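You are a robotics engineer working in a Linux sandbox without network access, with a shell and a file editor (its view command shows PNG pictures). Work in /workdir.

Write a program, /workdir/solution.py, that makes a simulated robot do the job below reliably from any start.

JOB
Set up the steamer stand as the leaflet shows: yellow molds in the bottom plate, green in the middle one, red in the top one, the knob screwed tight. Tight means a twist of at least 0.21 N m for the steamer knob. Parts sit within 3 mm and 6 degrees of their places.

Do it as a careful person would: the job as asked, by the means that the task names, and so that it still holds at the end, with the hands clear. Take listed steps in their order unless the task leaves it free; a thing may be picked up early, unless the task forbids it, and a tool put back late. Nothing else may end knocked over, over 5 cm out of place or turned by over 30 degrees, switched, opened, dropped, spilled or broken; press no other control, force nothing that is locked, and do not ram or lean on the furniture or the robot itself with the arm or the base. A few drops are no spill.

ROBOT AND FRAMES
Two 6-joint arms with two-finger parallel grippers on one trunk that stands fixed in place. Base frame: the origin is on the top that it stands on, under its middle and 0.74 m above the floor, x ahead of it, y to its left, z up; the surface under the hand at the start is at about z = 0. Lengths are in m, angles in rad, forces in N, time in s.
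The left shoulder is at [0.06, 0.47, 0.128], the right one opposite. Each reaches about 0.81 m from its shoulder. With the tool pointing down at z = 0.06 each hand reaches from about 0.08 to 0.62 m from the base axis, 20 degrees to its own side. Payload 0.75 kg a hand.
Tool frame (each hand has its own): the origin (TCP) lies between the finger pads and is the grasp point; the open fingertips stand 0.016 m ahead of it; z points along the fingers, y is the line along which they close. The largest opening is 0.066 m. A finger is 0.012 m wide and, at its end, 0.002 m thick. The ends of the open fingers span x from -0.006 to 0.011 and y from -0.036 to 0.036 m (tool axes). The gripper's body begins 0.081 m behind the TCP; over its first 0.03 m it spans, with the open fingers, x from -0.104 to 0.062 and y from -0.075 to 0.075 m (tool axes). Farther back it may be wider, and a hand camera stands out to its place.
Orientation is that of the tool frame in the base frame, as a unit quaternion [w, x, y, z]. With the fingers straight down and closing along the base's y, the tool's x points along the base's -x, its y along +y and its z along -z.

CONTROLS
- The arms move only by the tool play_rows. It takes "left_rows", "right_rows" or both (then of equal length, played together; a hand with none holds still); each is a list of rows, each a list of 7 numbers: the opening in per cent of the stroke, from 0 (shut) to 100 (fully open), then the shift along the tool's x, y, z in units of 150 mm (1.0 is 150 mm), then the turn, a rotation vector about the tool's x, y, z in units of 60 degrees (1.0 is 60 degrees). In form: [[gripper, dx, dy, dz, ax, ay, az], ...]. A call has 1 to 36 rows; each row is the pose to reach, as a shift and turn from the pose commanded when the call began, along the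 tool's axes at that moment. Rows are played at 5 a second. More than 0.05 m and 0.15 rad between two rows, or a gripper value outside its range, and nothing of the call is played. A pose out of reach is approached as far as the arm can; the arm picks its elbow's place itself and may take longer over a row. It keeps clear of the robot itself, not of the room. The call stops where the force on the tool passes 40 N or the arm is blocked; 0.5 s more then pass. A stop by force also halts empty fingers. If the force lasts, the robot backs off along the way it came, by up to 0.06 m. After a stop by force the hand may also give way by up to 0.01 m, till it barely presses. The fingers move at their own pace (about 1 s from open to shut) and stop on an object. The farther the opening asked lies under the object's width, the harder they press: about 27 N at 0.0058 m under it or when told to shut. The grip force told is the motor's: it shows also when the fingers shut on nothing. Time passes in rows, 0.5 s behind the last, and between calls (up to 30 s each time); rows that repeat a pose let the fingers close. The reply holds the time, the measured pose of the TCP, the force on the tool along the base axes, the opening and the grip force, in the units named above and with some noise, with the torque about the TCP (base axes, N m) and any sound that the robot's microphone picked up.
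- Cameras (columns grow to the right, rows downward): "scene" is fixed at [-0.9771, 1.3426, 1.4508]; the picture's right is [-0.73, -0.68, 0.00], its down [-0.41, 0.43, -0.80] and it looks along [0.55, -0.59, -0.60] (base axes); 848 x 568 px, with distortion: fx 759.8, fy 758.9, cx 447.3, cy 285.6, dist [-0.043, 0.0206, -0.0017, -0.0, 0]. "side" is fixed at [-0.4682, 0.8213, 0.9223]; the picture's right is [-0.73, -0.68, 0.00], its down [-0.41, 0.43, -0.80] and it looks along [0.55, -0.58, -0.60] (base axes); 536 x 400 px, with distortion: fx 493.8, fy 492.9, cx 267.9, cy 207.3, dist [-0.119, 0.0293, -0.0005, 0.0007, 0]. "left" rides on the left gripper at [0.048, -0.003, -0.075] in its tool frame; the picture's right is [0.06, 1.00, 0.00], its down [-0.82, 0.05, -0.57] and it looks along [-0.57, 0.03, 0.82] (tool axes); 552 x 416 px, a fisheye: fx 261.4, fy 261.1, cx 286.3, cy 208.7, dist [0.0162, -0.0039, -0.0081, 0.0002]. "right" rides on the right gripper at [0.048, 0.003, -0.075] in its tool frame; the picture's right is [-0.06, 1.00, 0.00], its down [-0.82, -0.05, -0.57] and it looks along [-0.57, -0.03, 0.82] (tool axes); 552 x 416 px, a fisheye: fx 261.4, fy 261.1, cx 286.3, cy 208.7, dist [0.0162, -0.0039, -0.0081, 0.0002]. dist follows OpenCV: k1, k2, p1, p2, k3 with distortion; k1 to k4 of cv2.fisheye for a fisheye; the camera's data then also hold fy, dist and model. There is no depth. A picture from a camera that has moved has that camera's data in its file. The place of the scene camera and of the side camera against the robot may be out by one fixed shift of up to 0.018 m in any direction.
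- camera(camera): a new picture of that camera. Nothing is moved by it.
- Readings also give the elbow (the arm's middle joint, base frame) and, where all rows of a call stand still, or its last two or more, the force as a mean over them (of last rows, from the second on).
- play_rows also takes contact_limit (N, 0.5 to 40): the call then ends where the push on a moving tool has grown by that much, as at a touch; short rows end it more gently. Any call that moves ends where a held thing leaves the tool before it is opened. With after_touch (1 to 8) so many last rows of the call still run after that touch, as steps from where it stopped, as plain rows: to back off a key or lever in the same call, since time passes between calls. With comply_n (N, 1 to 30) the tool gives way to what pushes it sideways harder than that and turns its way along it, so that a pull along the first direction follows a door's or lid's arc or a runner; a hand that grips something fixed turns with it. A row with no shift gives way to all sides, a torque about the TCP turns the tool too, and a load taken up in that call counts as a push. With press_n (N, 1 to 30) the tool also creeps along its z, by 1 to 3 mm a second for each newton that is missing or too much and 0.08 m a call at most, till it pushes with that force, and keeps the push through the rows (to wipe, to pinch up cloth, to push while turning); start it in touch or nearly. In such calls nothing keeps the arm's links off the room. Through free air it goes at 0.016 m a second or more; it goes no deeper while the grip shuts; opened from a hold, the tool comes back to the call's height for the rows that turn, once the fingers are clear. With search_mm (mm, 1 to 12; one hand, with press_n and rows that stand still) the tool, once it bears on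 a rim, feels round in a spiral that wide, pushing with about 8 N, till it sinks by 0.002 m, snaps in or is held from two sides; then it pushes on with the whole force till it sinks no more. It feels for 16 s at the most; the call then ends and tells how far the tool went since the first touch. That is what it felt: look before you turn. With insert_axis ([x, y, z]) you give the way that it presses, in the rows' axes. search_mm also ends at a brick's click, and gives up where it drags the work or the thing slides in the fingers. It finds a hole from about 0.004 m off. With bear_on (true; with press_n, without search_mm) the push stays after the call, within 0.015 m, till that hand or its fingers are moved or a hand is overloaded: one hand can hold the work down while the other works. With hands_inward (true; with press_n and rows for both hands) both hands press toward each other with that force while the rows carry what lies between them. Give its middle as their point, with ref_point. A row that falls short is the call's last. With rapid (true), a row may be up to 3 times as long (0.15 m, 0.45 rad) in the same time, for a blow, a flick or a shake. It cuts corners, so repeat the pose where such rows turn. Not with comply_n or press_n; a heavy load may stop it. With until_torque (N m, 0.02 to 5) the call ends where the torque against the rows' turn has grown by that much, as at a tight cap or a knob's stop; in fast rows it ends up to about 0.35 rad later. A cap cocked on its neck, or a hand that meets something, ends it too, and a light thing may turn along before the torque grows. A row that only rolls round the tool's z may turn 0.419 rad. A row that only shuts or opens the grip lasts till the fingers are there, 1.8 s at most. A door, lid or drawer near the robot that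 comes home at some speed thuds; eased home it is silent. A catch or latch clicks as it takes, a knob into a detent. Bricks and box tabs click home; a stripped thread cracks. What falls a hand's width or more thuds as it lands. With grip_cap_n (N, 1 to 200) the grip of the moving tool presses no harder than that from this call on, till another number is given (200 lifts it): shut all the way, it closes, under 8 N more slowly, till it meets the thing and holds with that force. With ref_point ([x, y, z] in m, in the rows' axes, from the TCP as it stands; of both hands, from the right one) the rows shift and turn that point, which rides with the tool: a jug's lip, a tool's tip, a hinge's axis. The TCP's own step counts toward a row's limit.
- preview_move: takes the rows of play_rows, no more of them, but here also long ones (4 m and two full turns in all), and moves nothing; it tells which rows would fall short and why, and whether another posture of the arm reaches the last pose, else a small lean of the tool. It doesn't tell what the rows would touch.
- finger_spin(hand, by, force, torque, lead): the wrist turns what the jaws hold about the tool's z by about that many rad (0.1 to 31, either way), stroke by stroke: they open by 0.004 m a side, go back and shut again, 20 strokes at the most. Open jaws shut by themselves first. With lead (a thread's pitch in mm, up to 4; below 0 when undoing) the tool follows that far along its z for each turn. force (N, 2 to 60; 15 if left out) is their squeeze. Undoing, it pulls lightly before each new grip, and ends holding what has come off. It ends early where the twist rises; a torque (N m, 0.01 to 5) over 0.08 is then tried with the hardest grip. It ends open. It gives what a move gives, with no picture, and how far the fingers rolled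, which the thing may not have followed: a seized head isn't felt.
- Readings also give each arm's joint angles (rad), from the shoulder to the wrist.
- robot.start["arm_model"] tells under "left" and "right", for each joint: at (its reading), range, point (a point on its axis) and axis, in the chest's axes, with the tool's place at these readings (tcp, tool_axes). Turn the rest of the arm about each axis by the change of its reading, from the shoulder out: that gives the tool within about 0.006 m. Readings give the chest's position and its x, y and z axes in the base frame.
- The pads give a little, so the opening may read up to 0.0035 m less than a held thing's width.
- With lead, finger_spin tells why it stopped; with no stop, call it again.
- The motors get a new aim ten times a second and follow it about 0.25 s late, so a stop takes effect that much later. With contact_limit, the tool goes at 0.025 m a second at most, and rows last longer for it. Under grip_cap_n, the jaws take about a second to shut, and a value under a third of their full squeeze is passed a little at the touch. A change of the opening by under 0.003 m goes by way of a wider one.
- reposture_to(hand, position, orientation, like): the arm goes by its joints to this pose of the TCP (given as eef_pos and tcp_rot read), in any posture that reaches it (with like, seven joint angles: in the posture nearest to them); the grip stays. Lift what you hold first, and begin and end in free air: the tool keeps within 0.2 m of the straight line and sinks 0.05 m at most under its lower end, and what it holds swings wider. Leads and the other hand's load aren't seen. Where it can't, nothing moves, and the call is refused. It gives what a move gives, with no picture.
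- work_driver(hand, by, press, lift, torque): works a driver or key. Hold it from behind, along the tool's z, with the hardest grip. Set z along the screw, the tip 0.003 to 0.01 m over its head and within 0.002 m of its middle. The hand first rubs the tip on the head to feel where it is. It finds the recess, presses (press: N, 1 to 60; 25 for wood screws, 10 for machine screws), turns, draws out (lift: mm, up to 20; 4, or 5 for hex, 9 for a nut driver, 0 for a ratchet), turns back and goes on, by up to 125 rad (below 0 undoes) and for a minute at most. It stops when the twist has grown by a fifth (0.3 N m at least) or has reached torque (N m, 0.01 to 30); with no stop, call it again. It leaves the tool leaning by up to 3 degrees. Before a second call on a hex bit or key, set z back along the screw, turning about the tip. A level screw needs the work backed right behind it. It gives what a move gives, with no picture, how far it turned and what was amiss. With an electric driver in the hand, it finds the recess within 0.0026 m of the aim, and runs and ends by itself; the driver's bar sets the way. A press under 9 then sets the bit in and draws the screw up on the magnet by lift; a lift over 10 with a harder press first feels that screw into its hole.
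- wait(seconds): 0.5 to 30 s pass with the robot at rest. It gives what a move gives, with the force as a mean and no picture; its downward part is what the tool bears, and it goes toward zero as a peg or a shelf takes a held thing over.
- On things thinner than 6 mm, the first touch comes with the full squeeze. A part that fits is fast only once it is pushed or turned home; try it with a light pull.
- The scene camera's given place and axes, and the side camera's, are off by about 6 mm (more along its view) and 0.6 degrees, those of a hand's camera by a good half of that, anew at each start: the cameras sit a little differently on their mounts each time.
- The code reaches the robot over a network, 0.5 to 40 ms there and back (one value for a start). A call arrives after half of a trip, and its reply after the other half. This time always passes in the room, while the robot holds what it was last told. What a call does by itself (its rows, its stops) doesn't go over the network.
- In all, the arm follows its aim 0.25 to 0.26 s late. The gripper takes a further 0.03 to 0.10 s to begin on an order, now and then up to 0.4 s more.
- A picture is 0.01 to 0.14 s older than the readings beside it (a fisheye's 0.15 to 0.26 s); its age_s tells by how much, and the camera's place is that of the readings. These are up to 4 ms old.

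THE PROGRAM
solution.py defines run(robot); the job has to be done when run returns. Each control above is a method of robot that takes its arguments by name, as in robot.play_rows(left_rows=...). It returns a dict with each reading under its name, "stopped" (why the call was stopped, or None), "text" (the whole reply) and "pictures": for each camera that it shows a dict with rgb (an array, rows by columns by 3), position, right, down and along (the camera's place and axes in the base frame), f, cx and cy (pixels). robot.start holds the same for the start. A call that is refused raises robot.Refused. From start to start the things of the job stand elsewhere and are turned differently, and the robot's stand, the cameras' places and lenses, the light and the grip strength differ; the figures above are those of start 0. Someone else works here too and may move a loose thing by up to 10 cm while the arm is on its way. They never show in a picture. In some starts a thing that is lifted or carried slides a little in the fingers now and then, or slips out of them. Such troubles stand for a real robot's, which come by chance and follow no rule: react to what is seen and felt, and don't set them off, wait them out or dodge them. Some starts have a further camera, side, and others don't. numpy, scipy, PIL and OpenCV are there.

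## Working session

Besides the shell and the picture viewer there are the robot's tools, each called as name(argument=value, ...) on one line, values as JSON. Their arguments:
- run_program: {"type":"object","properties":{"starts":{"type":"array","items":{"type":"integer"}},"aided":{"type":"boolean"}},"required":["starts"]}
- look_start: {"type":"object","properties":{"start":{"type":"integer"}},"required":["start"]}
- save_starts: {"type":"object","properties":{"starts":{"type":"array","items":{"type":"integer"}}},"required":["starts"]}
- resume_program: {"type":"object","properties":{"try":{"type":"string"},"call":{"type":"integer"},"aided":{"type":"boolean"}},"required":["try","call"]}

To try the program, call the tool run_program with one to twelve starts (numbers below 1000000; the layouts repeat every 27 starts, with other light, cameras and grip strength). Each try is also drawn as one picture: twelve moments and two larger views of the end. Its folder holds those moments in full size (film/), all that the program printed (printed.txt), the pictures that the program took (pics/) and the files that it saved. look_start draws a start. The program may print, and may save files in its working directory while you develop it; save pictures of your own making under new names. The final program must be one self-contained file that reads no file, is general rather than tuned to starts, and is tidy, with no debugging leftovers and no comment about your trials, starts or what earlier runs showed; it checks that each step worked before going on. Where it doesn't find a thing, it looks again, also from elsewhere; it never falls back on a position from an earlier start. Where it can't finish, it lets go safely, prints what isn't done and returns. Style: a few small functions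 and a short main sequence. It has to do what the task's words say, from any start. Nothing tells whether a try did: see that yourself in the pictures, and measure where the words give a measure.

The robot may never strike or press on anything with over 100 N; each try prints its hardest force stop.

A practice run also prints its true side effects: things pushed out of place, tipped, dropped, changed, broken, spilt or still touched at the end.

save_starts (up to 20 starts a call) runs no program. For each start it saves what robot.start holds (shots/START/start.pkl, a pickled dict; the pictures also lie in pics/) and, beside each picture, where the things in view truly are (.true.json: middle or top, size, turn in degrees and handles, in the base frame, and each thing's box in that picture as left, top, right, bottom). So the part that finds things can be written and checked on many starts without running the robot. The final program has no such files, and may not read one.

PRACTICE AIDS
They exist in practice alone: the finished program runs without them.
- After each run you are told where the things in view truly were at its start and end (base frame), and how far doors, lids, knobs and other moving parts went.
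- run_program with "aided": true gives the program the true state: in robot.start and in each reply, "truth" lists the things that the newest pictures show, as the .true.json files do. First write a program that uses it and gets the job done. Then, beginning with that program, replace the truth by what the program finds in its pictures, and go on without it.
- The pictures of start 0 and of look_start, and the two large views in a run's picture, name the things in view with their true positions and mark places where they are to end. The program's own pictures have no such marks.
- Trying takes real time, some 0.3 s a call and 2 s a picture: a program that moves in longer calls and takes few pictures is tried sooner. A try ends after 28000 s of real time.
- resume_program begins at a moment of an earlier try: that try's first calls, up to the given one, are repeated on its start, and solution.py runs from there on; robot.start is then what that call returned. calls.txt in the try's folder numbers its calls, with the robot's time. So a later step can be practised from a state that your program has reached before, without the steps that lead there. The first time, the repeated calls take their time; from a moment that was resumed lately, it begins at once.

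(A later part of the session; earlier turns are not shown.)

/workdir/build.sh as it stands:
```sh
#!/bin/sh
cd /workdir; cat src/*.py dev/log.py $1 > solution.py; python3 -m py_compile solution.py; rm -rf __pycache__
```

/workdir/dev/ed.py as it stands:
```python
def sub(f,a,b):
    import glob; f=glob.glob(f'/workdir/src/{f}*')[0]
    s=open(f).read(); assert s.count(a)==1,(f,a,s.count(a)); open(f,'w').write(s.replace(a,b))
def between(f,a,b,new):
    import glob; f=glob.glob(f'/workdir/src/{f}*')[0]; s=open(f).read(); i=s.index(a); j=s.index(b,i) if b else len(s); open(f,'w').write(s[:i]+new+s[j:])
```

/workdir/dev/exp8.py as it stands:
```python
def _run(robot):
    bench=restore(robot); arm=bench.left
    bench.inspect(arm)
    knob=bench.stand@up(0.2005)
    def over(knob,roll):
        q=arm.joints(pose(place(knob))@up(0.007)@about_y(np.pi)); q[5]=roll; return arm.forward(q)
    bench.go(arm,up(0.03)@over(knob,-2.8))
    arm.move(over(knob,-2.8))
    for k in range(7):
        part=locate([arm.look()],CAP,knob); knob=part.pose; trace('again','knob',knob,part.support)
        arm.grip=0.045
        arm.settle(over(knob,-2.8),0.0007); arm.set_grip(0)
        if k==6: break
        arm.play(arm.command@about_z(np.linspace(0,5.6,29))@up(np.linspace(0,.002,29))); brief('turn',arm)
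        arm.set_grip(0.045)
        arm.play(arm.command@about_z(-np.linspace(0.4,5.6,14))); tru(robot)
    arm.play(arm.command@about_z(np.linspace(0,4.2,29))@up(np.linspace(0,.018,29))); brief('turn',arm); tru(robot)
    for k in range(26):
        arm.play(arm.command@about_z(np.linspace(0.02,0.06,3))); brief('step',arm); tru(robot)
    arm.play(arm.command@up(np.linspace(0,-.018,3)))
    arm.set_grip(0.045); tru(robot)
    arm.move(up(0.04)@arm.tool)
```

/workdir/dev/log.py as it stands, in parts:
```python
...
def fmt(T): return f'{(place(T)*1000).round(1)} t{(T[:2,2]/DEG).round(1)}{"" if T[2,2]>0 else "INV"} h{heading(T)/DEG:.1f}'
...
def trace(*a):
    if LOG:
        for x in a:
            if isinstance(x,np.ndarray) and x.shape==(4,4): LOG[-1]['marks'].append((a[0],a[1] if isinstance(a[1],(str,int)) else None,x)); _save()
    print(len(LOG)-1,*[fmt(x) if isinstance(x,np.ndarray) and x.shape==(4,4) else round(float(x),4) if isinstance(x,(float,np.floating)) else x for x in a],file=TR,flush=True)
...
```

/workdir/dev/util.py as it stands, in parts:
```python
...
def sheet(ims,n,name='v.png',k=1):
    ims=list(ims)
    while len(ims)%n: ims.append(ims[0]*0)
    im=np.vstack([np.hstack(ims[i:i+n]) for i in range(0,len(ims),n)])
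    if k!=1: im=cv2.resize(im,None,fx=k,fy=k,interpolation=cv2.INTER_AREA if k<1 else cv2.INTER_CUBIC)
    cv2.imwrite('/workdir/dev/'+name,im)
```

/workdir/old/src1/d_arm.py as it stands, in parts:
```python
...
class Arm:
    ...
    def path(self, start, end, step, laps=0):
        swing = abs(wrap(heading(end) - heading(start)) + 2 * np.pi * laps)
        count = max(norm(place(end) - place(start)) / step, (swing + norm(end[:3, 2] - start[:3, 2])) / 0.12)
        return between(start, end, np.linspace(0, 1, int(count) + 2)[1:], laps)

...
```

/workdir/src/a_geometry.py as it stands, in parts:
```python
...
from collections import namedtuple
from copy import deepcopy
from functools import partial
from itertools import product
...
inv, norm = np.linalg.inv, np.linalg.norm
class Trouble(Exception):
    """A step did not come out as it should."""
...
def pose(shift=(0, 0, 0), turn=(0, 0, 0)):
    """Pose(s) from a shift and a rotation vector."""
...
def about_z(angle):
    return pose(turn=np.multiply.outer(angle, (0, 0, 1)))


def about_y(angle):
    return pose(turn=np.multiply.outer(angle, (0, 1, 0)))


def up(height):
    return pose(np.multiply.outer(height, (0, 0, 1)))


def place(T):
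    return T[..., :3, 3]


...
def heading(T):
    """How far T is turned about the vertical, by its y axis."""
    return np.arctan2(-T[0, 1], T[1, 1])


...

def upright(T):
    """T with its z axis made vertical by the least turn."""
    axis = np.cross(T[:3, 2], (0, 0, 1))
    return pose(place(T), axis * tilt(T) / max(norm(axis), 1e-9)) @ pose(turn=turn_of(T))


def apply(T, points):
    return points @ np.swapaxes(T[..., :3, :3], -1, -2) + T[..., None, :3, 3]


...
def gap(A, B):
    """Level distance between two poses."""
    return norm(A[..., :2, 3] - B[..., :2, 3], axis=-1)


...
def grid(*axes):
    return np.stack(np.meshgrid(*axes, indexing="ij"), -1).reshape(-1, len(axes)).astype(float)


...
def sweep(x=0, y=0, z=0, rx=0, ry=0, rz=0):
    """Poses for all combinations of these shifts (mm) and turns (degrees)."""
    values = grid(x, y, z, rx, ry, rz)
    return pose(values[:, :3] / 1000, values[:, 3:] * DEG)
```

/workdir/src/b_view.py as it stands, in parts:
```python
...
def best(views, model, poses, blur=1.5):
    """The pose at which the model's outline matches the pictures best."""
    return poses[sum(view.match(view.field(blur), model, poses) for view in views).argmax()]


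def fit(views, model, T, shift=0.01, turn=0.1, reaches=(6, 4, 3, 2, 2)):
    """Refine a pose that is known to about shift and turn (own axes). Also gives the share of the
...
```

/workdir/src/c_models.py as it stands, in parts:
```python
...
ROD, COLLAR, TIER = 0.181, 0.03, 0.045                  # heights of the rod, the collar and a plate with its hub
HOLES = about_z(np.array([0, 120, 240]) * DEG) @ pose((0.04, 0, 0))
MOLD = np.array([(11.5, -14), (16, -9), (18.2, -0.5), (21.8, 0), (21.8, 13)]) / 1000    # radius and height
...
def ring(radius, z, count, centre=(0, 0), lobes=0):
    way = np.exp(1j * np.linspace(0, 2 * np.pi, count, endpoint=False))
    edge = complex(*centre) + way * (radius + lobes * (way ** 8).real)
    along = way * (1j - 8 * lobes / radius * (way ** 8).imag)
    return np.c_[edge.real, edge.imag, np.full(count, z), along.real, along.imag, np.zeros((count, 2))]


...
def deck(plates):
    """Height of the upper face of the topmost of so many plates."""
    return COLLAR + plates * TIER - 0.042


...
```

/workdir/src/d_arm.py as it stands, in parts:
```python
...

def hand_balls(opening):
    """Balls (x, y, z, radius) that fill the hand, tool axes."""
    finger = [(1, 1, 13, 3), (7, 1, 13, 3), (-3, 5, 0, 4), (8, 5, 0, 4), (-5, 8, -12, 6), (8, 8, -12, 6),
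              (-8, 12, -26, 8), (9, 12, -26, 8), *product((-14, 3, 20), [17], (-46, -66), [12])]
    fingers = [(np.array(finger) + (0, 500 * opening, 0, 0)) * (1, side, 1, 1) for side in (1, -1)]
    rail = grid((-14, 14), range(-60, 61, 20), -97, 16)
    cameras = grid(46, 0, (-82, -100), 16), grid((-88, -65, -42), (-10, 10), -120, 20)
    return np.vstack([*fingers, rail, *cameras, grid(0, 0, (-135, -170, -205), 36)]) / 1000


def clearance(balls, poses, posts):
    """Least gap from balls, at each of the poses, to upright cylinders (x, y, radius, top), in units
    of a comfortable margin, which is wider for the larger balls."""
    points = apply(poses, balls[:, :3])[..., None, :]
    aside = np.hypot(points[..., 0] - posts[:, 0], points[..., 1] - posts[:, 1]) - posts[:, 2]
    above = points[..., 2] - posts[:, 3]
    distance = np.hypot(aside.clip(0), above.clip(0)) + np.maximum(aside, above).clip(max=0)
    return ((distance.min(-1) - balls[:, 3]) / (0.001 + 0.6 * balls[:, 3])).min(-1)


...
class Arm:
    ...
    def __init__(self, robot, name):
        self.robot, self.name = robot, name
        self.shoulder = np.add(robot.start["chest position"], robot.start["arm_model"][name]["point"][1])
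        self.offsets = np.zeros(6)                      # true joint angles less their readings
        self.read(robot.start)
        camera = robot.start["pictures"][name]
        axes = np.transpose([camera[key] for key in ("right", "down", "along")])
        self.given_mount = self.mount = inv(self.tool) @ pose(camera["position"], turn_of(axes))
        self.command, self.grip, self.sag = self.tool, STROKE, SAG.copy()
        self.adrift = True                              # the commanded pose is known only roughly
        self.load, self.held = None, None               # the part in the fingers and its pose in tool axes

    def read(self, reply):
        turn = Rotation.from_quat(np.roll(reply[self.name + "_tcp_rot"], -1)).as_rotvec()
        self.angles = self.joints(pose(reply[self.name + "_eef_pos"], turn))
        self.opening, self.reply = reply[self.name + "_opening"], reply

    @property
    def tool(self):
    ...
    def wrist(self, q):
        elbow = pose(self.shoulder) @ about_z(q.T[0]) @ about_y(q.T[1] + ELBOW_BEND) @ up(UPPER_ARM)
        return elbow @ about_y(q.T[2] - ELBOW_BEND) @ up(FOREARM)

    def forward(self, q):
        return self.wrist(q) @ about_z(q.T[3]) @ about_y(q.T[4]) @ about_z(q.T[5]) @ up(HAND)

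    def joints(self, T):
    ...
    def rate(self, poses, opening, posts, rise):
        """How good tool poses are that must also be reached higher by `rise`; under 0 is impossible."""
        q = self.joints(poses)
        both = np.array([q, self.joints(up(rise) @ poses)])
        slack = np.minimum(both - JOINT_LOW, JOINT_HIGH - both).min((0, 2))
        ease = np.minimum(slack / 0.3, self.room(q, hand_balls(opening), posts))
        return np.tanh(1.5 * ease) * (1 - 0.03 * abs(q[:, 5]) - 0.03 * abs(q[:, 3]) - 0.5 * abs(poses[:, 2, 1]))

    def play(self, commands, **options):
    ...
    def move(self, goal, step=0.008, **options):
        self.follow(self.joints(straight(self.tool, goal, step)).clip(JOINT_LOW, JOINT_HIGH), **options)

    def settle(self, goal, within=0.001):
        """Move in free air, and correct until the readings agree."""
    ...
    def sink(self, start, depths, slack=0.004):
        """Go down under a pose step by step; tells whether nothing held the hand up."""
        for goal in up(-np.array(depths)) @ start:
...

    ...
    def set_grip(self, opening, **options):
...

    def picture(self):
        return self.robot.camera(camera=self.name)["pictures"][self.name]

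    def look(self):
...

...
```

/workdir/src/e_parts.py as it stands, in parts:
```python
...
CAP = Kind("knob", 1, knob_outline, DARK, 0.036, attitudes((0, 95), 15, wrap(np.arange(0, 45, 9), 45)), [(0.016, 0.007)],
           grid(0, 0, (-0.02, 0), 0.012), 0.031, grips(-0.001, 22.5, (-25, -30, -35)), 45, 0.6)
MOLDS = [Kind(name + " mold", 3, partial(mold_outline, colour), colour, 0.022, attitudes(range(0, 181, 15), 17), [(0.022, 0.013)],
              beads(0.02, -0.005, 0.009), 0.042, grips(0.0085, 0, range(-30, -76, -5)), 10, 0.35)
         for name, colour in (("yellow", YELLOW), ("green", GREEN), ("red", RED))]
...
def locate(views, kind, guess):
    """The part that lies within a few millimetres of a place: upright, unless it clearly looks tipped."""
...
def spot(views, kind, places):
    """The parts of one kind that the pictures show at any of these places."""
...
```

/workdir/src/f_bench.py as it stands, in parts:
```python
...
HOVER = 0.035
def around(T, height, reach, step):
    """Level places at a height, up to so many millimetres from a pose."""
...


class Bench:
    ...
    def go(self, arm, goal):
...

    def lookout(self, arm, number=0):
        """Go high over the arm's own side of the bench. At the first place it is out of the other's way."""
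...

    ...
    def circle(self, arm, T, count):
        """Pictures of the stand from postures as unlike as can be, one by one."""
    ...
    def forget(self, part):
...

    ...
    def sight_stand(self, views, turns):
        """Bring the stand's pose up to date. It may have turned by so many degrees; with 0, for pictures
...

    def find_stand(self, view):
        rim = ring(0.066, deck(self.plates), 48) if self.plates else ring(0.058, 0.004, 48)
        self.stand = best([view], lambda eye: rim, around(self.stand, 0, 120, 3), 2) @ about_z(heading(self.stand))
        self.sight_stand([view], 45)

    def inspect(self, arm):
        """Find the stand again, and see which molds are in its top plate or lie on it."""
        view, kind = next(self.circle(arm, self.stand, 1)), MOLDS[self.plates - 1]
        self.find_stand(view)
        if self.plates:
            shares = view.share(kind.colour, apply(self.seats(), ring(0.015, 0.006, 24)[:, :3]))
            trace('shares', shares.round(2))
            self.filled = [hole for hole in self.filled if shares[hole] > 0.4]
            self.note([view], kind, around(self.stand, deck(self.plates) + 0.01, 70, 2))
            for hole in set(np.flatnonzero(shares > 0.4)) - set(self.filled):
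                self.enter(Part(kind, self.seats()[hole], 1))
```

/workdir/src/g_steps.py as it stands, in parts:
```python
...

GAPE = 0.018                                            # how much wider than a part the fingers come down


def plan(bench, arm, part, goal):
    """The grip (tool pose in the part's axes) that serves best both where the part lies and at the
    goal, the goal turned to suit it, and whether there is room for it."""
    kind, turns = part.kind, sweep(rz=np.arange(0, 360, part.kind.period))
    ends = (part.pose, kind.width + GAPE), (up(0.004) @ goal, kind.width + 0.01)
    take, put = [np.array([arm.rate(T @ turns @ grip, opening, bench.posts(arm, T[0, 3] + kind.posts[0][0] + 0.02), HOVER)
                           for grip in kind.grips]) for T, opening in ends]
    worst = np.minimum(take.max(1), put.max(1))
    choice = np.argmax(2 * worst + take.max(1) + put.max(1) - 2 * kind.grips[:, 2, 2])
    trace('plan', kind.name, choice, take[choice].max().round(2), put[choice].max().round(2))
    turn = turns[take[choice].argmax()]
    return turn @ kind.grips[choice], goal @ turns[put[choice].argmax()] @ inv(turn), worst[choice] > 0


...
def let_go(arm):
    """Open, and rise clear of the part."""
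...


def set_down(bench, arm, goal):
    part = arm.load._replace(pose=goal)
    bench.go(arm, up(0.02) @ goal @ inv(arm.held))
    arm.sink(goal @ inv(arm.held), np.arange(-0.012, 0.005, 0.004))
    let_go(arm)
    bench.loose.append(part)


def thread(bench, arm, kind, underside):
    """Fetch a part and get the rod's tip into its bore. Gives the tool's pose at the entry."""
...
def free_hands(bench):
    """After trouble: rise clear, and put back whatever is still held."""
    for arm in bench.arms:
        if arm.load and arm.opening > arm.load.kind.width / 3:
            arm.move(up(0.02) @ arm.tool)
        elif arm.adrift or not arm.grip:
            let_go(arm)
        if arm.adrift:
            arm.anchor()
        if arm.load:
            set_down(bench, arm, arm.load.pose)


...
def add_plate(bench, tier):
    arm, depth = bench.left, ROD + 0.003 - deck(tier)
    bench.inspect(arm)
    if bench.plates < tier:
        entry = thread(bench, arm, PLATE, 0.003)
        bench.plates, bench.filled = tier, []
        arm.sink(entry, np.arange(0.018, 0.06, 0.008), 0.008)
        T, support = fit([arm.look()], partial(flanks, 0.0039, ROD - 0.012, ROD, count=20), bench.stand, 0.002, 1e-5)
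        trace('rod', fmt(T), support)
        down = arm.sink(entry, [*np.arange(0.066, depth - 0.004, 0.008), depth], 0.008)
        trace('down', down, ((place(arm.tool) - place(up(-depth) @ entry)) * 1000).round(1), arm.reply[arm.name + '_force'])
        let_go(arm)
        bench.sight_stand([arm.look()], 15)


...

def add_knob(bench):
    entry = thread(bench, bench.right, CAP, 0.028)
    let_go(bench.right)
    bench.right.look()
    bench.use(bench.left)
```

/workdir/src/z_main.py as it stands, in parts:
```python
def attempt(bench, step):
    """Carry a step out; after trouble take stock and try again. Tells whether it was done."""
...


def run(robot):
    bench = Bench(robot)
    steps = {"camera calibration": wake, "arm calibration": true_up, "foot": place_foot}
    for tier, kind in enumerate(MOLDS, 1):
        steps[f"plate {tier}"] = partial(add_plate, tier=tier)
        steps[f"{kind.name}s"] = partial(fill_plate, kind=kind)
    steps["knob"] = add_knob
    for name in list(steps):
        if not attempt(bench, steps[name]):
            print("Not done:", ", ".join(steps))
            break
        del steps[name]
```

```bash
cd /workdir && cat > /tmp/e.py <<'EOF'
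import sys; sys.path.insert(0,'/workdir/dev')
from ed import *
between('a_','def upright','def apply','')
sub('a_','from copy import deepcopy\n','')
between('d_','def hand_balls','def clearance','''def hand_balls(opening):
    """Balls (x, y, z, radius) that fill the hand and the space before its camera, tool axes."""
    finger = np.vstack([grid((1, 7), 1, 13, 3), grid((-3, 8), 5, 0, 4), grid((-5, 8), 7, -12, 6),
                        grid((-8, 9), (8, 13), -26, 8), grid((-14, 3, 20), (10, 20), (-46, -66), 12)])
    fingers = [(finger + (0, 500 * opening, 0, 0)) * (1, side, 1, 1) for side in (1, -1)]
    rail = grid((-14, 14), range(-60, 61, 20), -97, 16)
    cameras = grid(46, 0, (-82, -100), 16), grid(26, 0, -42, 14), grid((-88, -65, -42), (-10, 10), -120, 20)
    return np.vstack([*fingers, rail, *cameras, grid(0, 0, (-135, -170, -205), 36)]) / 1000


''')
sub('d_','''        self.opening, self.reply = reply[self.name + "_opening"], reply
''','''        self.opening, self.reply = reply[self.name + "_opening"], reply
        self.push, self.torque = reply[self.name + "_force"][2], reply[self.name + "_moment"][2]
''')
sub('d_','''    def picture(self):''','''    def grasp(self, kind):
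        self.set_grip(0)
        if abs(self.opening - kind.width) > 0.004:
            raise Trouble(f"the fingers missed the {kind.name}")

    def twist(self):
        """Turn the wrist a little clockwise. Gives the torque that is then read."""
        self.play(self.command @ about_z([0.05] * 4))
        return self.torque

    def picture(self):''')
sub('g_','''    arm.set_grip(0)
    if abs(arm.opening - part.kind.width) > 0.004:
        raise Trouble(f"the fingers missed the {part.kind.name}")
    bench.forget(part)
''','''    arm.grasp(part.kind)
    bench.forget(part)
    if bench.stand is None or gap(part.pose, bench.stand) > 0.09:
        arm.vacated = part.pose
''')
sub('d_','''        self.load, self.held = None, None ''','''        self.vacated = None                             # where it last took a part from the bench
        self.load, self.held = None, None ''')
sub('g_','''def set_down(bench, arm, goal):
    part = arm.load._replace(pose=goal)
''','''def set_down(bench, arm, spot):
    turned, posts = spot @ sweep(rz=range(0, 360, 10)), bench.posts(arm, spot[0, 3] + 0.04)
    goal = turned[arm.rate(up(0.004) @ turned @ inv(arm.held), arm.opening + 0.01, posts, HOVER).argmax()]
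    part = arm.load._replace(pose=goal)
''')
sub('g_','set_down(bench, arm, arm.load.pose)','set_down(bench, arm, arm.vacated)')
sub('g_','''        arm.sink(entry, np.arange(0.018, 0.06, 0.008), 0.008)
        T, support = fit([arm.look()], partial(flanks, 0.0039, ROD - 0.012, ROD, count=20), bench.stand, 0.002, 1e-5)
        trace('rod', fmt(T), support)
        down = arm.sink(entry, [*np.arange(0.066, depth - 0.004, 0.008), depth], 0.008)
''','''        down = arm.sink(entry, [*np.arange(0.018, depth - 0.004, 0.008), depth], 0.008)
''')
between('f_','    def find_stand','        if self.plates:\n            shares','''    def find_stand(self, arm):
        """Find the stand again, even if it was moved. Gives the picture."""
        view = next(self.circle(arm, self.stand, 1))
        rim = ring(0.066, deck(self.plates), 48) if self.plates else ring(0.058, 0.004, 48)
        self.stand = best([view], lambda eye: rim, around(self.stand, 0, 120, 3), 2) @ about_z(heading(self.stand))
        self.sight_stand([view], 45)
        return view

    def inspect(self, arm):
        """See which molds are in the stand's top plate or lie on it."""
        view, kind = self.find_stand(arm), MOLDS[self.plates - 1]
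''')
between('g_','def add_knob',None,'''def grip_knob(bench, arm, push):
    """Grip the knob from straight above, the wrist wound back, and bear down so that the foot cannot spin."""
    def over(T):
        return arm.forward(np.r_[arm.joints(pose(place(T)) @ up(0.007) @ about_y(np.pi))[:5], -SWING / 2])

    knob = bench.stand @ up(KNOB_HEIGHT)
    bench.go(arm, up(HOVER) @ over(knob)).move(over(knob))
    knob = locate([arm.look()], CAP, knob)
    trace('again', 'knob', knob.pose, knob.support)
    if knob.support < 0.4:
        raise Trouble("the knob is not on the rod")
    bench.stand[:2, 3] = knob.pose[:2, 3]
    arm.settle(over(knob.pose), 0.0007)
    arm.grasp(CAP)
    for _ in range(7):
        arm.play(arm.command @ up([0.002, 0.004]))
        if arm.push > push:
            break
    trace('push', _, arm.push, arm.opening)


def run_down(bench, arm):
    """Turn the knob by one swing of the wrist. Tells whether it has come up against the hub."""
    grip_knob(bench, arm, 9)
    with suppress(Trouble):
        arm.play(arm.command @ about_z(np.linspace(0, SWING, 29)), until_torque=0.2)
    stopped = arm.adrift
    trace('swing', arm.reply['stopped'], arm.torque, arm.push)
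    free_hands(bench)
    return stopped


def tighten(bench, arm):
    """Turn the knob on slowly until it bears the twist. Tells whether it does."""
    friction, torques = np.mean([arm.twist() for _ in range(4)][1:]), [0, 0]
    grip_knob(bench, arm, 18)
    while np.mean(torques[-3:]) < TIGHT and len(torques) < 30:
        torques.append(arm.twist() - friction)
    trace('torques', friction, np.round(torques, 2), arm.push)
    free_hands(bench)
    return np.mean(torques[-3:]) >= TIGHT


def add_knob(bench):
    knob = locate([bench.find_stand(bench.right)], CAP, bench.stand @ up(KNOB_HEIGHT))
    trace('on rod', 'knob', knob.pose, knob.support)
    if knob.support < 0.5:
        thread(bench, bench.right, CAP, 0.028)
        let_go(bench.right)
    bench.find_stand(bench.left)
    if not (any(run_down(bench, bench.left) for _ in range(10)) and tighten(bench, bench.left)):
        raise Trouble("the knob does not get tight")


def park(bench):
    for arm in bench.arms:
        bench.lookout(arm)


''')
sub('g_','''def plan(bench''','''SWING = 5.6                                             # rad that the wrist turns the knob at a time
TIGHT = 0.33                                            # N m: the 0.21 asked for, and a margin for the reading


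def plan(bench''')
sub('g_','come down\n\n\nSWING','come down\nSWING')
sub('c_','HOLES = about_z','KNOB_HEIGHT = 0.197                                     # of its head, halfway down the thread\nHOLES = about_z')
sub('a_','from functools','from contextlib import suppress\nfrom functools')
sub('z_','''        del steps[name]
''','''        del steps[name]
    attempt(bench, park)
''')
EOF
python3 /tmp/e.py; cat dev/t12.py dev/t10.py; tail -5 src/z_main.py
```

```text
from t10 import *
b=bench_for(9); b.loose=[]; arm=b.right; turns=sweep(rz=np.arange(0,360,10))
for y in (.09,.06,.03,0,-.03):
    row=[]
    for x in (.17,.2,.23,.26,.29,.32):
        sc=[]
        for a in range(0,360,15):
            r=[]
            for tier in (1,3):
                b.stand=pose((x,y,0),(0,0,a*DEG)); b.plates=tier; b.filled=[1,2]; T=up(.004)@b.seats()[0]
                r.append(max(arm.rate(T@turns@g,.052,b.posts(arm,T[0,3]+.04),HOVER).max() for g in MOLDS[0].grips[:2]))
            sc.append(min(r))
        sc=np.reshape(sc,(3,8)).min(0); row.append(f'{sc.max():.2f}@{sc.argmax()*15-120} ({sc[1]:.2f},{sc[0]:.2f})')
    print(y,*row)
from lib import *
import lib
from lay import truth
class Rb: pass
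def bench_for(s):
    r=Rb(); r.start=pickle.load(open(f'../shots/{s}/start.pkl','rb')); b=Bench(r); T=truth(s)
    for a in b.arms: a.angles=a.joints(pose((.21,.32*np.sign(a.shoulder[1]),.235))@grip_pose(180,0))
    M=np.mean([t['centre'] for t in T if 'batter' in t['name']],0)
    for t in T:
        c=np.array(t['centre'])
        if 'batter' in t['name']: b.loose.append(Part(MOLDS[0],pose(c,(0,np.sign(c[0]-M[0])*t['tilt']*DEG,0)),1))
        if t['name']=='steamer plate': b.loose.append(Part(PLATE,pose((*c[:2],.013),(0,0,t['yaw']*DEG)),1))
        if t['name']=='steamer knob': b.loose.append(Part(CAP,pose((*c[:2],.038),(0,0,t['yaw']*DEG)),1))
    return b
if __name__=='__main__':
  lib.trace=lambda *a:print(a[2:],end=' ') if 0 else O.append(a[2:])
  for s,S in ((5,(.24,.05)),(9,(.21,.03)),(10,(.25,.04)),(14,(.237,.032)),(11,(.19,.06)),(7,(.19,.015))):
    b=bench_for(s); b.stand=pose((*S,0),(0,0,np.arctan2(-.47-S[1],.06-S[0]))); b.fitted=[Part(FOOT,np.eye(4),1),Part(PLATE,up(deck(1)),1)]
    t0=time.time(); n=0
    for p in b.loose:
        O=[]
        if p.kind is MOLDS[0]:
            n+=1
            if tilt(p.pose)<.1 and n not in(2,5): continue
        for g in ([b.stand@up(deck(1))@h for h in HOLES] if p.kind is MOLDS[0] else [b.stand@up(.19)]):
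            try: plan(b,b.left if p.kind is PLATE else b.right,p,g)
            except Trouble: pass
        print(s,p.kind.name[-5:],place(p.pose)[:2],round(tilt(p.pose)/DEG),[(int(-70+5*o[0] if p.kind is MOLDS[0] else o[0]),float(o[1]),float(o[2])) for o in O])
        if not attempt(bench, steps[name]):
            print("Not done:", ", ".join(steps))
            break
        del steps[name]
    attempt(bench, park)
```

```bash
cd /workdir && ./build.sh && cd dev && time python3 t12.py
```

```text
0.09 -0.12@-75 (-0.70,-0.71) 0.47@-105 (0.47,0.05) 0.71@-105 (0.71,0.04) 0.04@-120 (0.04,0.04) 0.04@-120 (0.04,0.04) 0.04@-120 (-0.53,0.04)
0.06 0.05@-75 (-0.54,-0.54) 0.52@-90 (0.47,0.47) 0.81@-105 (0.81,0.70) 0.70@-105 (0.70,0.70) 0.70@-120 (0.70,0.70) 0.65@-120 (0.04,0.65)
0.03 0.04@-30 (-0.52,-0.38) 0.70@-75 (0.45,0.55) 0.86@-120 (0.81,0.86) 0.89@-105 (0.89,0.89) 0.89@-120 (0.81,0.89) 0.87@-120 (0.70,0.87)
0 0.31@-30 (0.04,0.04) 0.80@-15 (0.55,0.70) 0.89@-90 (0.85,0.88) 0.89@-120 (0.89,0.89) 0.89@-120 (0.89,0.89) 0.89@-120 (0.84,0.89)
-0.03 0.68@-30 (0.08,0.21) 0.84@-15 (0.78,0.79) 0.90@-105 (0.90,0.90) 0.90@-120 (0.89,0.90) 0.90@-120 (0.89,0.90) 0.89@-120 (0.89,0.89)
real	0m16.243s
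user	0m13.380s
sys	0m2.884s
```

run_program(starts=[0,2,3,5,7,14,31,37], aided=true)

```text
start 0: the program ran to its end; ended at 692 s after 363 calls; force stops 0; side effects: st plate0 is still touched; picture: runs/018_start0/film.png
truly, at the start (base frame, m): steamer foot middle [0.223, 0.068, 0.091], turned 30.0 degrees; steamer plate middle [0.217, 0.468, 0.033], turned -179.0 degrees; batter mold middle [0.245, -0.101, 0.024], turned -95.0 degrees; batter mold middle [0.302, -0.241, 0.024], turned -95.0 degrees; batter mold middle [0.378, -0.18, 0.024], turned -95.0 degrees; steamer plate middle [0.201, 0.259, 0.033], turned 29.0 degrees; batter mold middle [0.239, -0.167, 0.024], turned -95.0 degrees; batter mold middle [0.315, -0.107, 0.024], turned -95.0 degrees; batter mold middle [0.372, -0.247, 0.024], turned -95.0 degrees; steamer plate middle [0.399, 0.347, 0.033], turned -32.0 degrees; batter mold middle [0.233, -0.234, 0.024], turned -95.0 degrees; batter mold middle [0.309, -0.174, 0.024], turned -95.0 degrees; batter mold middle [0.404, -0.101, 0.024], turned -109.0 degrees; steamer knob middle [0.296, -0.311, 0.028], turned -95.0 degrees; steamer mold board middle [0.305, -0.207, 0.005], turned -95.0 degrees; steamer stand leaflet middle [0.586, -0.038, 0.133], turned -87.0 degrees
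truly, at the end (base frame, m): steamer foot middle [0.15, -0.001, 0.091], turned 62.0 degrees; steamer plate middle [0.224, 0.082, 0.393], turned -133.0 degrees; batter mold middle [0.111, 0.009, 0.033], turned -161.0 degrees; batter mold middle [0.16, -0.04, 0.033], turned -101.0 degrees; batter mold middle [0.178, 0.027, 0.033], turned 121.0 degrees; steamer plate middle [0.15, -0.001, 0.053], turned 136.0 degrees; batter mold middle [0.177, 0.029, 0.078], turned -59.0 degrees; batter mold middle [0.111, 0.008, 0.078], turned -170.0 degrees; batter mold middle [0.161, -0.039, 0.078], turned 43.0 degrees; steamer plate middle [0.15, -0.001, 0.098], turned -104.0 degrees; batter mold middle [0.233, -0.234, 0.024], turned -95.0 degrees; batter mold middle [0.309, -0.174, 0.024], turned -95.0 degrees; batter mold middle [0.404, -0.101, 0.024], turned -109.0 degrees; steamer knob middle [0.296, -0.311, 0.028], turned -95.0 degrees; steamer mold board middle [0.305, -0.207, 0.005], turned -95.0 degrees
Trouble: the stand is not where it was
Trouble: the left arm has no clear way
Trouble: the left arm has no clear way
Trouble: the left arm has no clear way
Trouble: the left arm has no clear way
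Trouble: the left arm has no clear way
Not done: plate 3, red molds, knob
Trouble: the left arm has no clear way
Trouble: the left arm has no clear way
Trouble: the left arm has no clear way
Trouble: the left arm has no clear way
Trouble: the left arm has no clear way
Trouble: the left arm has no clear way

start 2: the program ran to its end; ended at 1164 s after 549 calls; force stops 0; side effects: none; picture: runs/018_start2/film.png
truly, at the start (base frame, m): steamer foot middle [0.241, 0.049, 0.091], turned 8.0 degrees; steamer plate middle [0.276, 0.394, 0.033], turned -90.0 degrees; batter mold middle [0.179, -0.148, 0.014], turned -100.0 degrees; batter mold middle [0.343, -0.297, 0.024], turned -87.0 degrees; batter mold middle [0.41, -0.226, 0.024], turned -87.0 degrees; steamer plate middle [0.186, 0.225, 0.03], turned 101.0 degrees; batter mold middle [0.27, -0.234, 0.024], turned -87.0 degrees; batter mold middle [0.336, -0.163, 0.024], turned -87.0 degrees; batter mold middle [0.413, -0.293, 0.024], turned -87.0 degrees; steamer plate middle [0.406, 0.32, 0.033], turned -30.0 degrees; batter mold middle [0.273, -0.301, 0.024], turned -87.0 degrees; batter mold middle [0.34, -0.23, 0.024], turned -87.0 degrees; batter mold middle [0.406, -0.159, 0.024], turned -87.0 degrees; steamer knob middle [0.347, -0.368, 0.028], turned -87.0 degrees; steamer mold board middle [0.342, -0.263, 0.005], turned -87.0 degrees; steamer stand leaflet middle [0.595, -0.06, 0.133], turned -87.0 degrees
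truly, at the end (base frame, m): steamer foot middle [0.243, 0.047, 0.091], turned 6.0 degrees; steamer plate middle [0.242, 0.047, 0.098], turned -18.0 degrees; batter mold middle [0.217, 0.076, 0.033], turned -120.0 degrees; batter mold middle [0.23, 0.009, 0.033], turned -38.0 degrees; batter mold middle [0.282, 0.055, 0.033], turned -2.0 degrees; steamer plate middle [0.128, 0.296, 0.023], turned 96.0 degrees; batter mold middle [0.282, 0.054, 0.078], turned 61.0 degrees; batter mold middle [0.215, 0.076, 0.078], turned -65.0 degrees; batter mold middle [0.23, 0.008, 0.078], turned 65.0 degrees; steamer plate middle [0.242, 0.047, 0.053], turned -138.0 degrees; batter mold middle [0.273, -0.301, 0.024], turned -87.0 degrees; batter mold middle [0.34, -0.23, 0.024], turned -87.0 degrees; batter mold middle [0.406, -0.159, 0.024], turned -87.0 degrees; steamer knob middle [0.347, -0.368, 0.028], turned -87.0 degrees; steamer plate board middle [0.34, 0.32, 0.005], turned -90.0 degrees; steamer mold board middle [0.342, -0.263, 0.005], turned -87.0 degrees
Trouble: the plate is no longer there
Trouble: the right arm stopped: stopped in row 6 (right hand): the held thing left the tool; the commanded pose is now the measured one
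Trouble: no plate is to be seen
Trouble: no plate is to be seen
Trouble: no plate is to be seen
Trouble: no plate is to be seen
Trouble: no plate is to be seen
Trouble: no plate is to be seen
Not done: plate 3, red molds, knob

start 3: the program ran to its end; ended at 1287 s after 644 calls; force stops 0; side effects: none; picture: runs/018_start3/film.png
truly, at the start (base frame, m): steamer foot middle [0.262, -0.001, 0.091], turned -36.0 degrees; steamer plate middle [0.276, 0.394, 0.033], turned -90.0 degrees; batter mold middle [0.248, -0.162, 0.024], turned -86.0 degrees; batter mold middle [0.327, -0.291, 0.024], turned -86.0 degrees; batter mold middle [0.392, -0.22, 0.024], turned -86.0 degrees; steamer plate middle [0.197, 0.221, 0.032], turned -125.0 degrees; batter mold middle [0.253, -0.229, 0.024], turned -86.0 degrees; batter mold middle [0.318, -0.158, 0.024], turned -86.0 degrees; batter mold middle [0.397, -0.287, 0.024], turned -86.0 degrees; steamer plate middle [0.406, 0.32, 0.033], turned -30.0 degrees; batter mold middle [0.257, -0.296, 0.024], turned -86.0 degrees; batter mold middle [0.322, -0.225, 0.024], turned -86.0 degrees; batter mold middle [0.388, -0.153, 0.024], turned -86.0 degrees; steamer knob middle [0.332, -0.362, 0.028], turned -86.0 degrees; steamer mold board middle [0.325, -0.257, 0.005], turned -86.0 degrees; steamer stand leaflet middle [0.605, 0.03, 0.133], turned -90.0 degrees
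truly, at the end (base frame, m): steamer foot middle [0.25, 0.016, 0.091], turned -62.0 degrees; steamer plate middle [0.251, 0.016, 0.142], turned -55.0 degrees; batter mold middle [0.246, 0.055, 0.032], turned 48.0 degrees; batter mold middle [0.22, -0.008, 0.032], turned -1.0 degrees; batter mold middle [0.288, -0.002, 0.033], turned -51.0 degrees; steamer plate middle [0.251, 0.015, 0.052], turned -54.0 degrees; batter mold middle [0.288, 0.0, 0.077], turned -111.0 degrees; batter mold middle [0.246, 0.055, 0.077], turned -100.0 degrees; batter mold middle [0.219, -0.007, 0.077], turned -112.0 degrees; steamer plate middle [0.251, 0.016, 0.097], turned -174.0 degrees; batter mold middle [0.22, -0.007, 0.122], turned -1.0 degrees; batter mold middle [0.287, -0.002, 0.122], turned -101.0 degrees; batter mold middle [0.247, 0.055, 0.122], turned -100.0 degrees; steamer knob middle [0.25, 0.016, 0.182], turned -14.0 degrees; steamer plate board middle [0.34, 0.32, 0.005], turned -90.0 degrees; steamer mold board middle [0.325, -0.257, 0.005], turned -86.0 degrees
Trouble: the right arm has no clear way

start 5: the program ran to its end; ended at 1727 s after 877 calls; force stops 0; side effects: none; picture: runs/018_start5/film.png
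truly, at the start (base frame, m): steamer foot middle [0.303, 0.082, 0.091], turned 51.0 degrees; steamer plate middle [0.276, 0.444, 0.033], turned -90.0 degrees; batter mold middle [0.248, -0.098, 0.024], turned -90.0 degrees; batter mold middle [0.319, -0.232, 0.024], turned -90.0 degrees; batter mold middle [0.441, -0.16, 0.018], turned -81.0 degrees; steamer plate middle [0.276, 0.296, 0.033], turned -90.0 degrees; batter mold middle [0.194, -0.158, 0.018], turned 21.0 degrees; batter mold middle [0.318, -0.098, 0.024], turned -90.0 degrees; batter mold middle [0.405, -0.229, 0.024], turned 109.0 degrees; steamer plate middle [0.406, 0.37, 0.033], turned -30.0 degrees; batter mold middle [0.249, -0.232, 0.024], turned -90.0 degrees; batter mold middle [0.318, -0.165, 0.024], turned -90.0 degrees; batter mold middle [0.388, -0.098, 0.024], turned -90.0 degrees; steamer knob middle [0.319, -0.303, 0.028], turned -90.0 degrees; steamer mold board middle [0.319, -0.198, 0.005], turned -90.0 degrees; steamer plate board middle [0.34, 0.37, 0.005], turned -90.0 degrees
truly, at the end (base frame, m): steamer foot middle [0.305, 0.042, 0.091], turned 60.0 degrees; steamer plate middle [0.305, 0.042, 0.142], turned -11.0 degrees; batter mold middle [0.273, 0.068, 0.033], turned 163.0 degrees; batter mold middle [0.342, 0.055, 0.032], turned 8.0 degrees; batter mold middle [0.297, 0.002, 0.032], turned -54.0 degrees; steamer plate middle [0.304, 0.042, 0.052], turned -12.0 degrees; batter mold middle [0.343, 0.056, 0.077], turned -22.0 degrees; batter mold middle [0.275, 0.067, 0.077], turned 164.0 degrees; batter mold middle [0.297, 0.003, 0.077], turned -137.0 degrees; steamer plate middle [0.304, 0.042, 0.097], turned -131.0 degrees; batter mold middle [0.298, 0.004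, 0.122], turned -134.0 degrees; batter mold middle [0.343, 0.056, 0.122], turned 60.0 degrees; batter mold middle [0.275, 0.067, 0.122], turned -72.0 degrees; steamer knob middle [0.305, 0.042, 0.182], turned -130.0 degrees; steamer plate board middle [0.34, 0.37, 0.005], turned -90.0 degrees; steamer mold board middle [0.319, -0.198, 0.005], turned -90.0 degrees
Trouble: the right arm stopped: stopped in row 8 (right hand): the held thing left the tool; the commanded pose is now the measured one
Trouble: the right arm has no clear way
Trouble: the left arm stopped: stopped in row 4 (left hand): the held thing left the tool; the commanded pose is now the measured one
Trouble: the stand is not where it was
Trouble: the stand is not where it was
Trouble: the stand is not where it was
Trouble: the knob does not get tight

start 7: the program ran to its end; ended at 1361 s after 716 calls; force stops 0; side effects: none; picture: runs/018_start7/film.png
truly, at the start (base frame, m): steamer foot middle [0.197, -0.049, 0.091], turned 129.0 degrees; steamer plate middle [0.276, 0.344, 0.033], turned -90.0 degrees; batter mold middle [0.2, -0.196, 0.014], turned -90.0 degrees; batter mold middle [0.34, -0.344, 0.024], turned -90.0 degrees; batter mold middle [0.41, -0.277, 0.024], turned -90.0 degrees; steamer plate middle [0.276, 0.196, 0.033], turned -90.0 degrees; batter mold middle [0.206, -0.273, 0.018], turned -19.0 degrees; batter mold middle [0.34, -0.21, 0.024], turned -90.0 degrees; batter mold middle [0.41, -0.344, 0.024], turned -90.0 degrees; steamer plate middle [0.406, 0.27, 0.033], turned -30.0 degrees; batter mold middle [0.27, -0.344, 0.024], turned -90.0 degrees; batter mold middle [0.34, -0.277, 0.024], turned -90.0 degrees; batter mold middle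 [0.41, -0.21, 0.024], turned -90.0 degrees; steamer knob middle [0.34, -0.415, 0.028], turned -90.0 degrees; steamer mold board middle [0.34, -0.31, 0.005], turned -90.0 degrees; steamer stand leaflet middle [0.606, 0.004, 0.133], turned -90.0 degrees
truly, at the end (base frame, m): steamer foot middle [0.244, 0.021, 0.091], turned 104.0 degrees; steamer plate middle [0.244, 0.021, 0.142], turned -66.0 degrees; batter mold middle [0.238, 0.061, 0.033], turned -59.0 degrees; batter mold middle [0.212, -0.005, 0.032], turned -51.0 degrees; batter mold middle [0.282, 0.006, 0.033], turned 47.0 degrees; steamer plate middle [0.244, 0.021, 0.052], turned -51.0 degrees; batter mold middle [0.213, -0.004, 0.077], turned -111.0 degrees; batter mold middle [0.237, 0.06, 0.077], turned -92.0 degrees; batter mold middle [0.282, 0.008, 0.077], turned -72.0 degrees; steamer plate middle [0.244, 0.021, 0.097], turned -170.0 degrees; batter mold middle [0.277, -0.003, 0.122], turned -131.0 degrees; batter mold middle [0.248, 0.06, 0.122], turned 36.0 degrees; batter mold middle [0.208, 0.004, 0.122], turned -28.0 degrees; steamer knob middle [0.244, 0.021, 0.182], turned -29.0 degrees; steamer mold board middle [0.34, -0.31, 0.005], turned -90.0 degrees; steamer plate board middle [0.34, 0.27, 0.005], turned -90.0 degrees
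Trouble: the right arm has no clear way

start 14: the program ran to its end; ended at 1274 s after 644 calls; force stops 0; side effects: none; picture: runs/018_start14/film.png
truly, at the start (base frame, m): steamer foot middle [0.237, 0.032, 0.091], turned -81.0 degrees; steamer plate middle [0.226, 0.444, 0.033], turned -90.0 degrees; batter mold middle [0.18, -0.087, 0.018], turned -39.0 degrees; batter mold middle [0.274, -0.255, 0.024], turned -101.0 degrees; batter mold middle [0.356, -0.203, 0.024], turned -101.0 degrees; steamer plate middle [0.159, 0.286, 0.033], turned 13.0 degrees; batter mold middle [0.219, -0.175, 0.024], turned -101.0 degrees; batter mold middle [0.3, -0.123, 0.024], turned -101.0 degrees; batter mold middle [0.343, -0.269, 0.024], turned -101.0 degrees; steamer plate middle [0.356, 0.37, 0.033], turned -30.0 degrees; batter mold middle [0.206, -0.241, 0.024], turned -101.0 degrees; batter mold middle [0.287, -0.189, 0.024], turned -101.0 degrees; batter mold middle [0.369, -0.137, 0.024], turned -101.0 degrees; steamer knob middle [0.26, -0.324, 0.028], turned -101.0 degrees; steamer mold board middle [0.281, -0.222, 0.005], turned -101.0 degrees; steamer stand leaflet middle [0.553, 0.054, 0.133], turned -89.0 degrees
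truly, at the end (base frame, m): steamer foot middle [0.242, 0.025, 0.091], turned -104.0 degrees; steamer plate middle [0.241, 0.025, 0.142], turned -40.0 degrees; batter mold middle [0.211, -0.002, 0.032], turned -94.0 degrees; batter mold middle [0.281, 0.013, 0.032], turned 86.0 degrees; batter mold middle [0.233, 0.064, 0.032], turned 124.0 degrees; steamer plate middle [0.242, 0.024, 0.052], turned 72.0 degrees; batter mold middle [0.281, 0.018, 0.077], turned -122.0 degrees; batter mold middle [0.228, 0.062, 0.077], turned 133.0 degrees; batter mold middle [0.215, -0.005, 0.077], turned 8.0 degrees; steamer plate middle [0.241, 0.025, 0.097], turned -161.0 degrees; batter mold middle [0.216, -0.006, 0.122], turned -22.0 degrees; batter mold middle [0.281, 0.017, 0.122], turned -102.0 degrees; batter mold middle [0.227, 0.062, 0.122], turned -102.0 degrees; steamer knob middle [0.242, 0.025, 0.182], turned -64.0 degrees; steamer plate board middle [0.29, 0.37, 0.005], turned -90.0 degrees; steamer mold board middle [0.281, -0.222, 0.005], turned -101.0 degrees
Trouble: the plate does not sit well in the fingers

start 31: the program ran to its end; ended at 1553 s after 703 calls; force stops 0; side effects: none; picture: runs/018_start31/film.png
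truly, at the start (base frame, m): steamer foot middle [0.176, 0.076, 0.091], turned 109.0 degrees; steamer plate middle [0.226, 0.394, 0.033], turned -90.0 degrees; batter mold middle [0.166, -0.129, 0.024], turned 174.0 degrees; batter mold middle [0.253, -0.285, 0.024], turned -98.0 degrees; batter mold middle [0.387, -0.231, 0.018], turned 167.0 degrees; steamer plate middle [0.226, 0.246, 0.033], turned -90.0 degrees; batter mold middle [0.192, -0.209, 0.024], turned -98.0 degrees; batter mold middle [0.271, -0.152, 0.024], turned -98.0 degrees; batter mold middle [0.322, -0.295, 0.024], turned -98.0 degrees; steamer plate middle [0.356, 0.32, 0.033], turned -30.0 degrees; batter mold middle [0.183, -0.276, 0.024], turned -98.0 degrees; batter mold middle [0.262, -0.219, 0.024], turned -98.0 degrees; batter mold middle [0.34, -0.162, 0.024], turned -98.0 degrees; steamer knob middle [0.243, -0.356, 0.028], turned -98.0 degrees; steamer mold board middle [0.257, -0.252, 0.005], turned -98.0 degrees; steamer stand leaflet middle [0.567, 0.016, 0.133], turned -89.0 degrees
truly, at the end (base frame, m): steamer foot middle [0.241, 0.067, 0.091], turned 107.0 degrees; steamer plate middle [0.241, 0.067, 0.143], turned -15.0 degrees; batter mold middle [0.214, 0.097, 0.033], turned 57.0 degrees; batter mold middle [0.281, 0.076, 0.033], turned -82.0 degrees; batter mold middle [0.229, 0.03, 0.033], turned -86.0 degrees; steamer plate middle [0.241, 0.068, 0.053], turned -18.0 degrees; batter mold middle [0.279, 0.079, 0.078], turned 62.0 degrees; batter mold middle [0.212, 0.095, 0.078], turned 160.0 degrees; batter mold middle [0.231, 0.029, 0.078], turned -120.0 degrees; steamer plate middle [0.241, 0.067, 0.098], turned -135.0 degrees; batter mold middle [0.279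, 0.078, 0.123], turned 63.0 degrees; batter mold middle [0.23, 0.028, 0.123], turned -10.0 degrees; batter mold middle [0.212, 0.096, 0.123], turned 51.0 degrees; steamer knob middle [0.243, -0.356, 0.028], turned -98.0 degrees; steamer plate board middle [0.29, 0.32, 0.005], turned -90.0 degrees; steamer mold board middle [0.257, -0.252, 0.005], turned -98.0 degrees
Trouble: the right hand met something
Trouble: no knob is to be seen
Trouble: no knob is to be seen
Trouble: no knob is to be seen
Trouble: no knob is to be seen
Trouble: no knob is to be seen
Trouble: no knob is to be seen
Not done: knob

start 37: the program ran to its end; ended at 728 s after 383 calls; force stops 0; side effects: st plate0 is still touched; picture: runs/018_start37/film.png
truly, at the start (base frame, m): steamer foot middle [0.349, -0.004, 0.091], turned -153.0 degrees; steamer plate middle [0.211, 0.444, 0.033], turned 93.0 degrees; batter mold middle [0.27, -0.141, 0.024], turned -96.0 degrees; batter mold middle [0.326, -0.282, 0.024], turned -96.0 degrees; batter mold middle [0.44, -0.223, 0.024], turned -41.0 degrees; steamer plate middle [0.301, 0.216, 0.032], turned -4.0 degrees; batter mold middle [0.263, -0.208, 0.024], turned -96.0 degrees; batter mold middle [0.34, -0.149, 0.024], turned -96.0 degrees; batter mold middle [0.395, -0.289, 0.024], turned -96.0 degrees; steamer plate middle [0.475, 0.396, 0.033], turned 83.0 degrees; batter mold middle [0.256, -0.275, 0.024], turned -96.0 degrees; batter mold middle [0.333, -0.215, 0.024], turned -96.0 degrees; batter mold middle [0.467, -0.152, 0.018], turned 98.0 degrees; steamer knob middle [0.337, -0.346, 0.028], turned 38.0 degrees; steamer mold board middle [0.329, -0.248, 0.005], turned -96.0 degrees; steamer stand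 leaflet middle [0.612, 0.043, 0.133], turned -92.0 degrees
truly, at the end (base frame, m): steamer foot middle [0.268, 0.057, 0.091], turned -155.0 degrees; steamer plate middle [0.252, 0.054, 0.389], turned -143.0 degrees; batter mold middle [0.244, 0.089, 0.033], turned -80.0 degrees; batter mold middle [0.253, 0.021, 0.033], turned -12.0 degrees; batter mold middle [0.308, 0.063, 0.033], turned 115.0 degrees; steamer plate middle [0.268, 0.057, 0.053], turned 97.0 degrees; batter mold middle [0.309, 0.063, 0.078], turned -89.0 degrees; batter mold middle [0.244, 0.088, 0.078], turned 146.0 degrees; batter mold middle [0.253, 0.02, 0.078], turned 12.0 degrees; steamer plate middle [0.268, 0.057, 0.098], turned 99.0 degrees; batter mold middle [0.256, -0.275, 0.024], turned -96.0 degrees; batter mold middle [0.333, -0.215, 0.024], turned -96.0 degrees; batter mold middle [0.467, -0.152, 0.018], turned 98.0 degrees; steamer knob middle [0.337, -0.347, 0.028], turned 38.0 degrees; steamer mold board middle [0.329, -0.248, 0.005], turned -96.0 degrees
Trouble: the stand is not where it was
Trouble: the left arm has no clear way
Trouble: the left arm has no clear way
Trouble: the left arm has no clear way
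Trouble: the left arm has no clear way
Trouble: the left arm has no clear way
Not done: plate 3, red molds, knob
Trouble: the left arm has no clear way
Trouble: the left arm has no clear way
Trouble: the left arm has no clear way
Trouble: the left arm has no clear way
Trouble: the left arm has no clear way
Trouble: the left arm has no clear way
```

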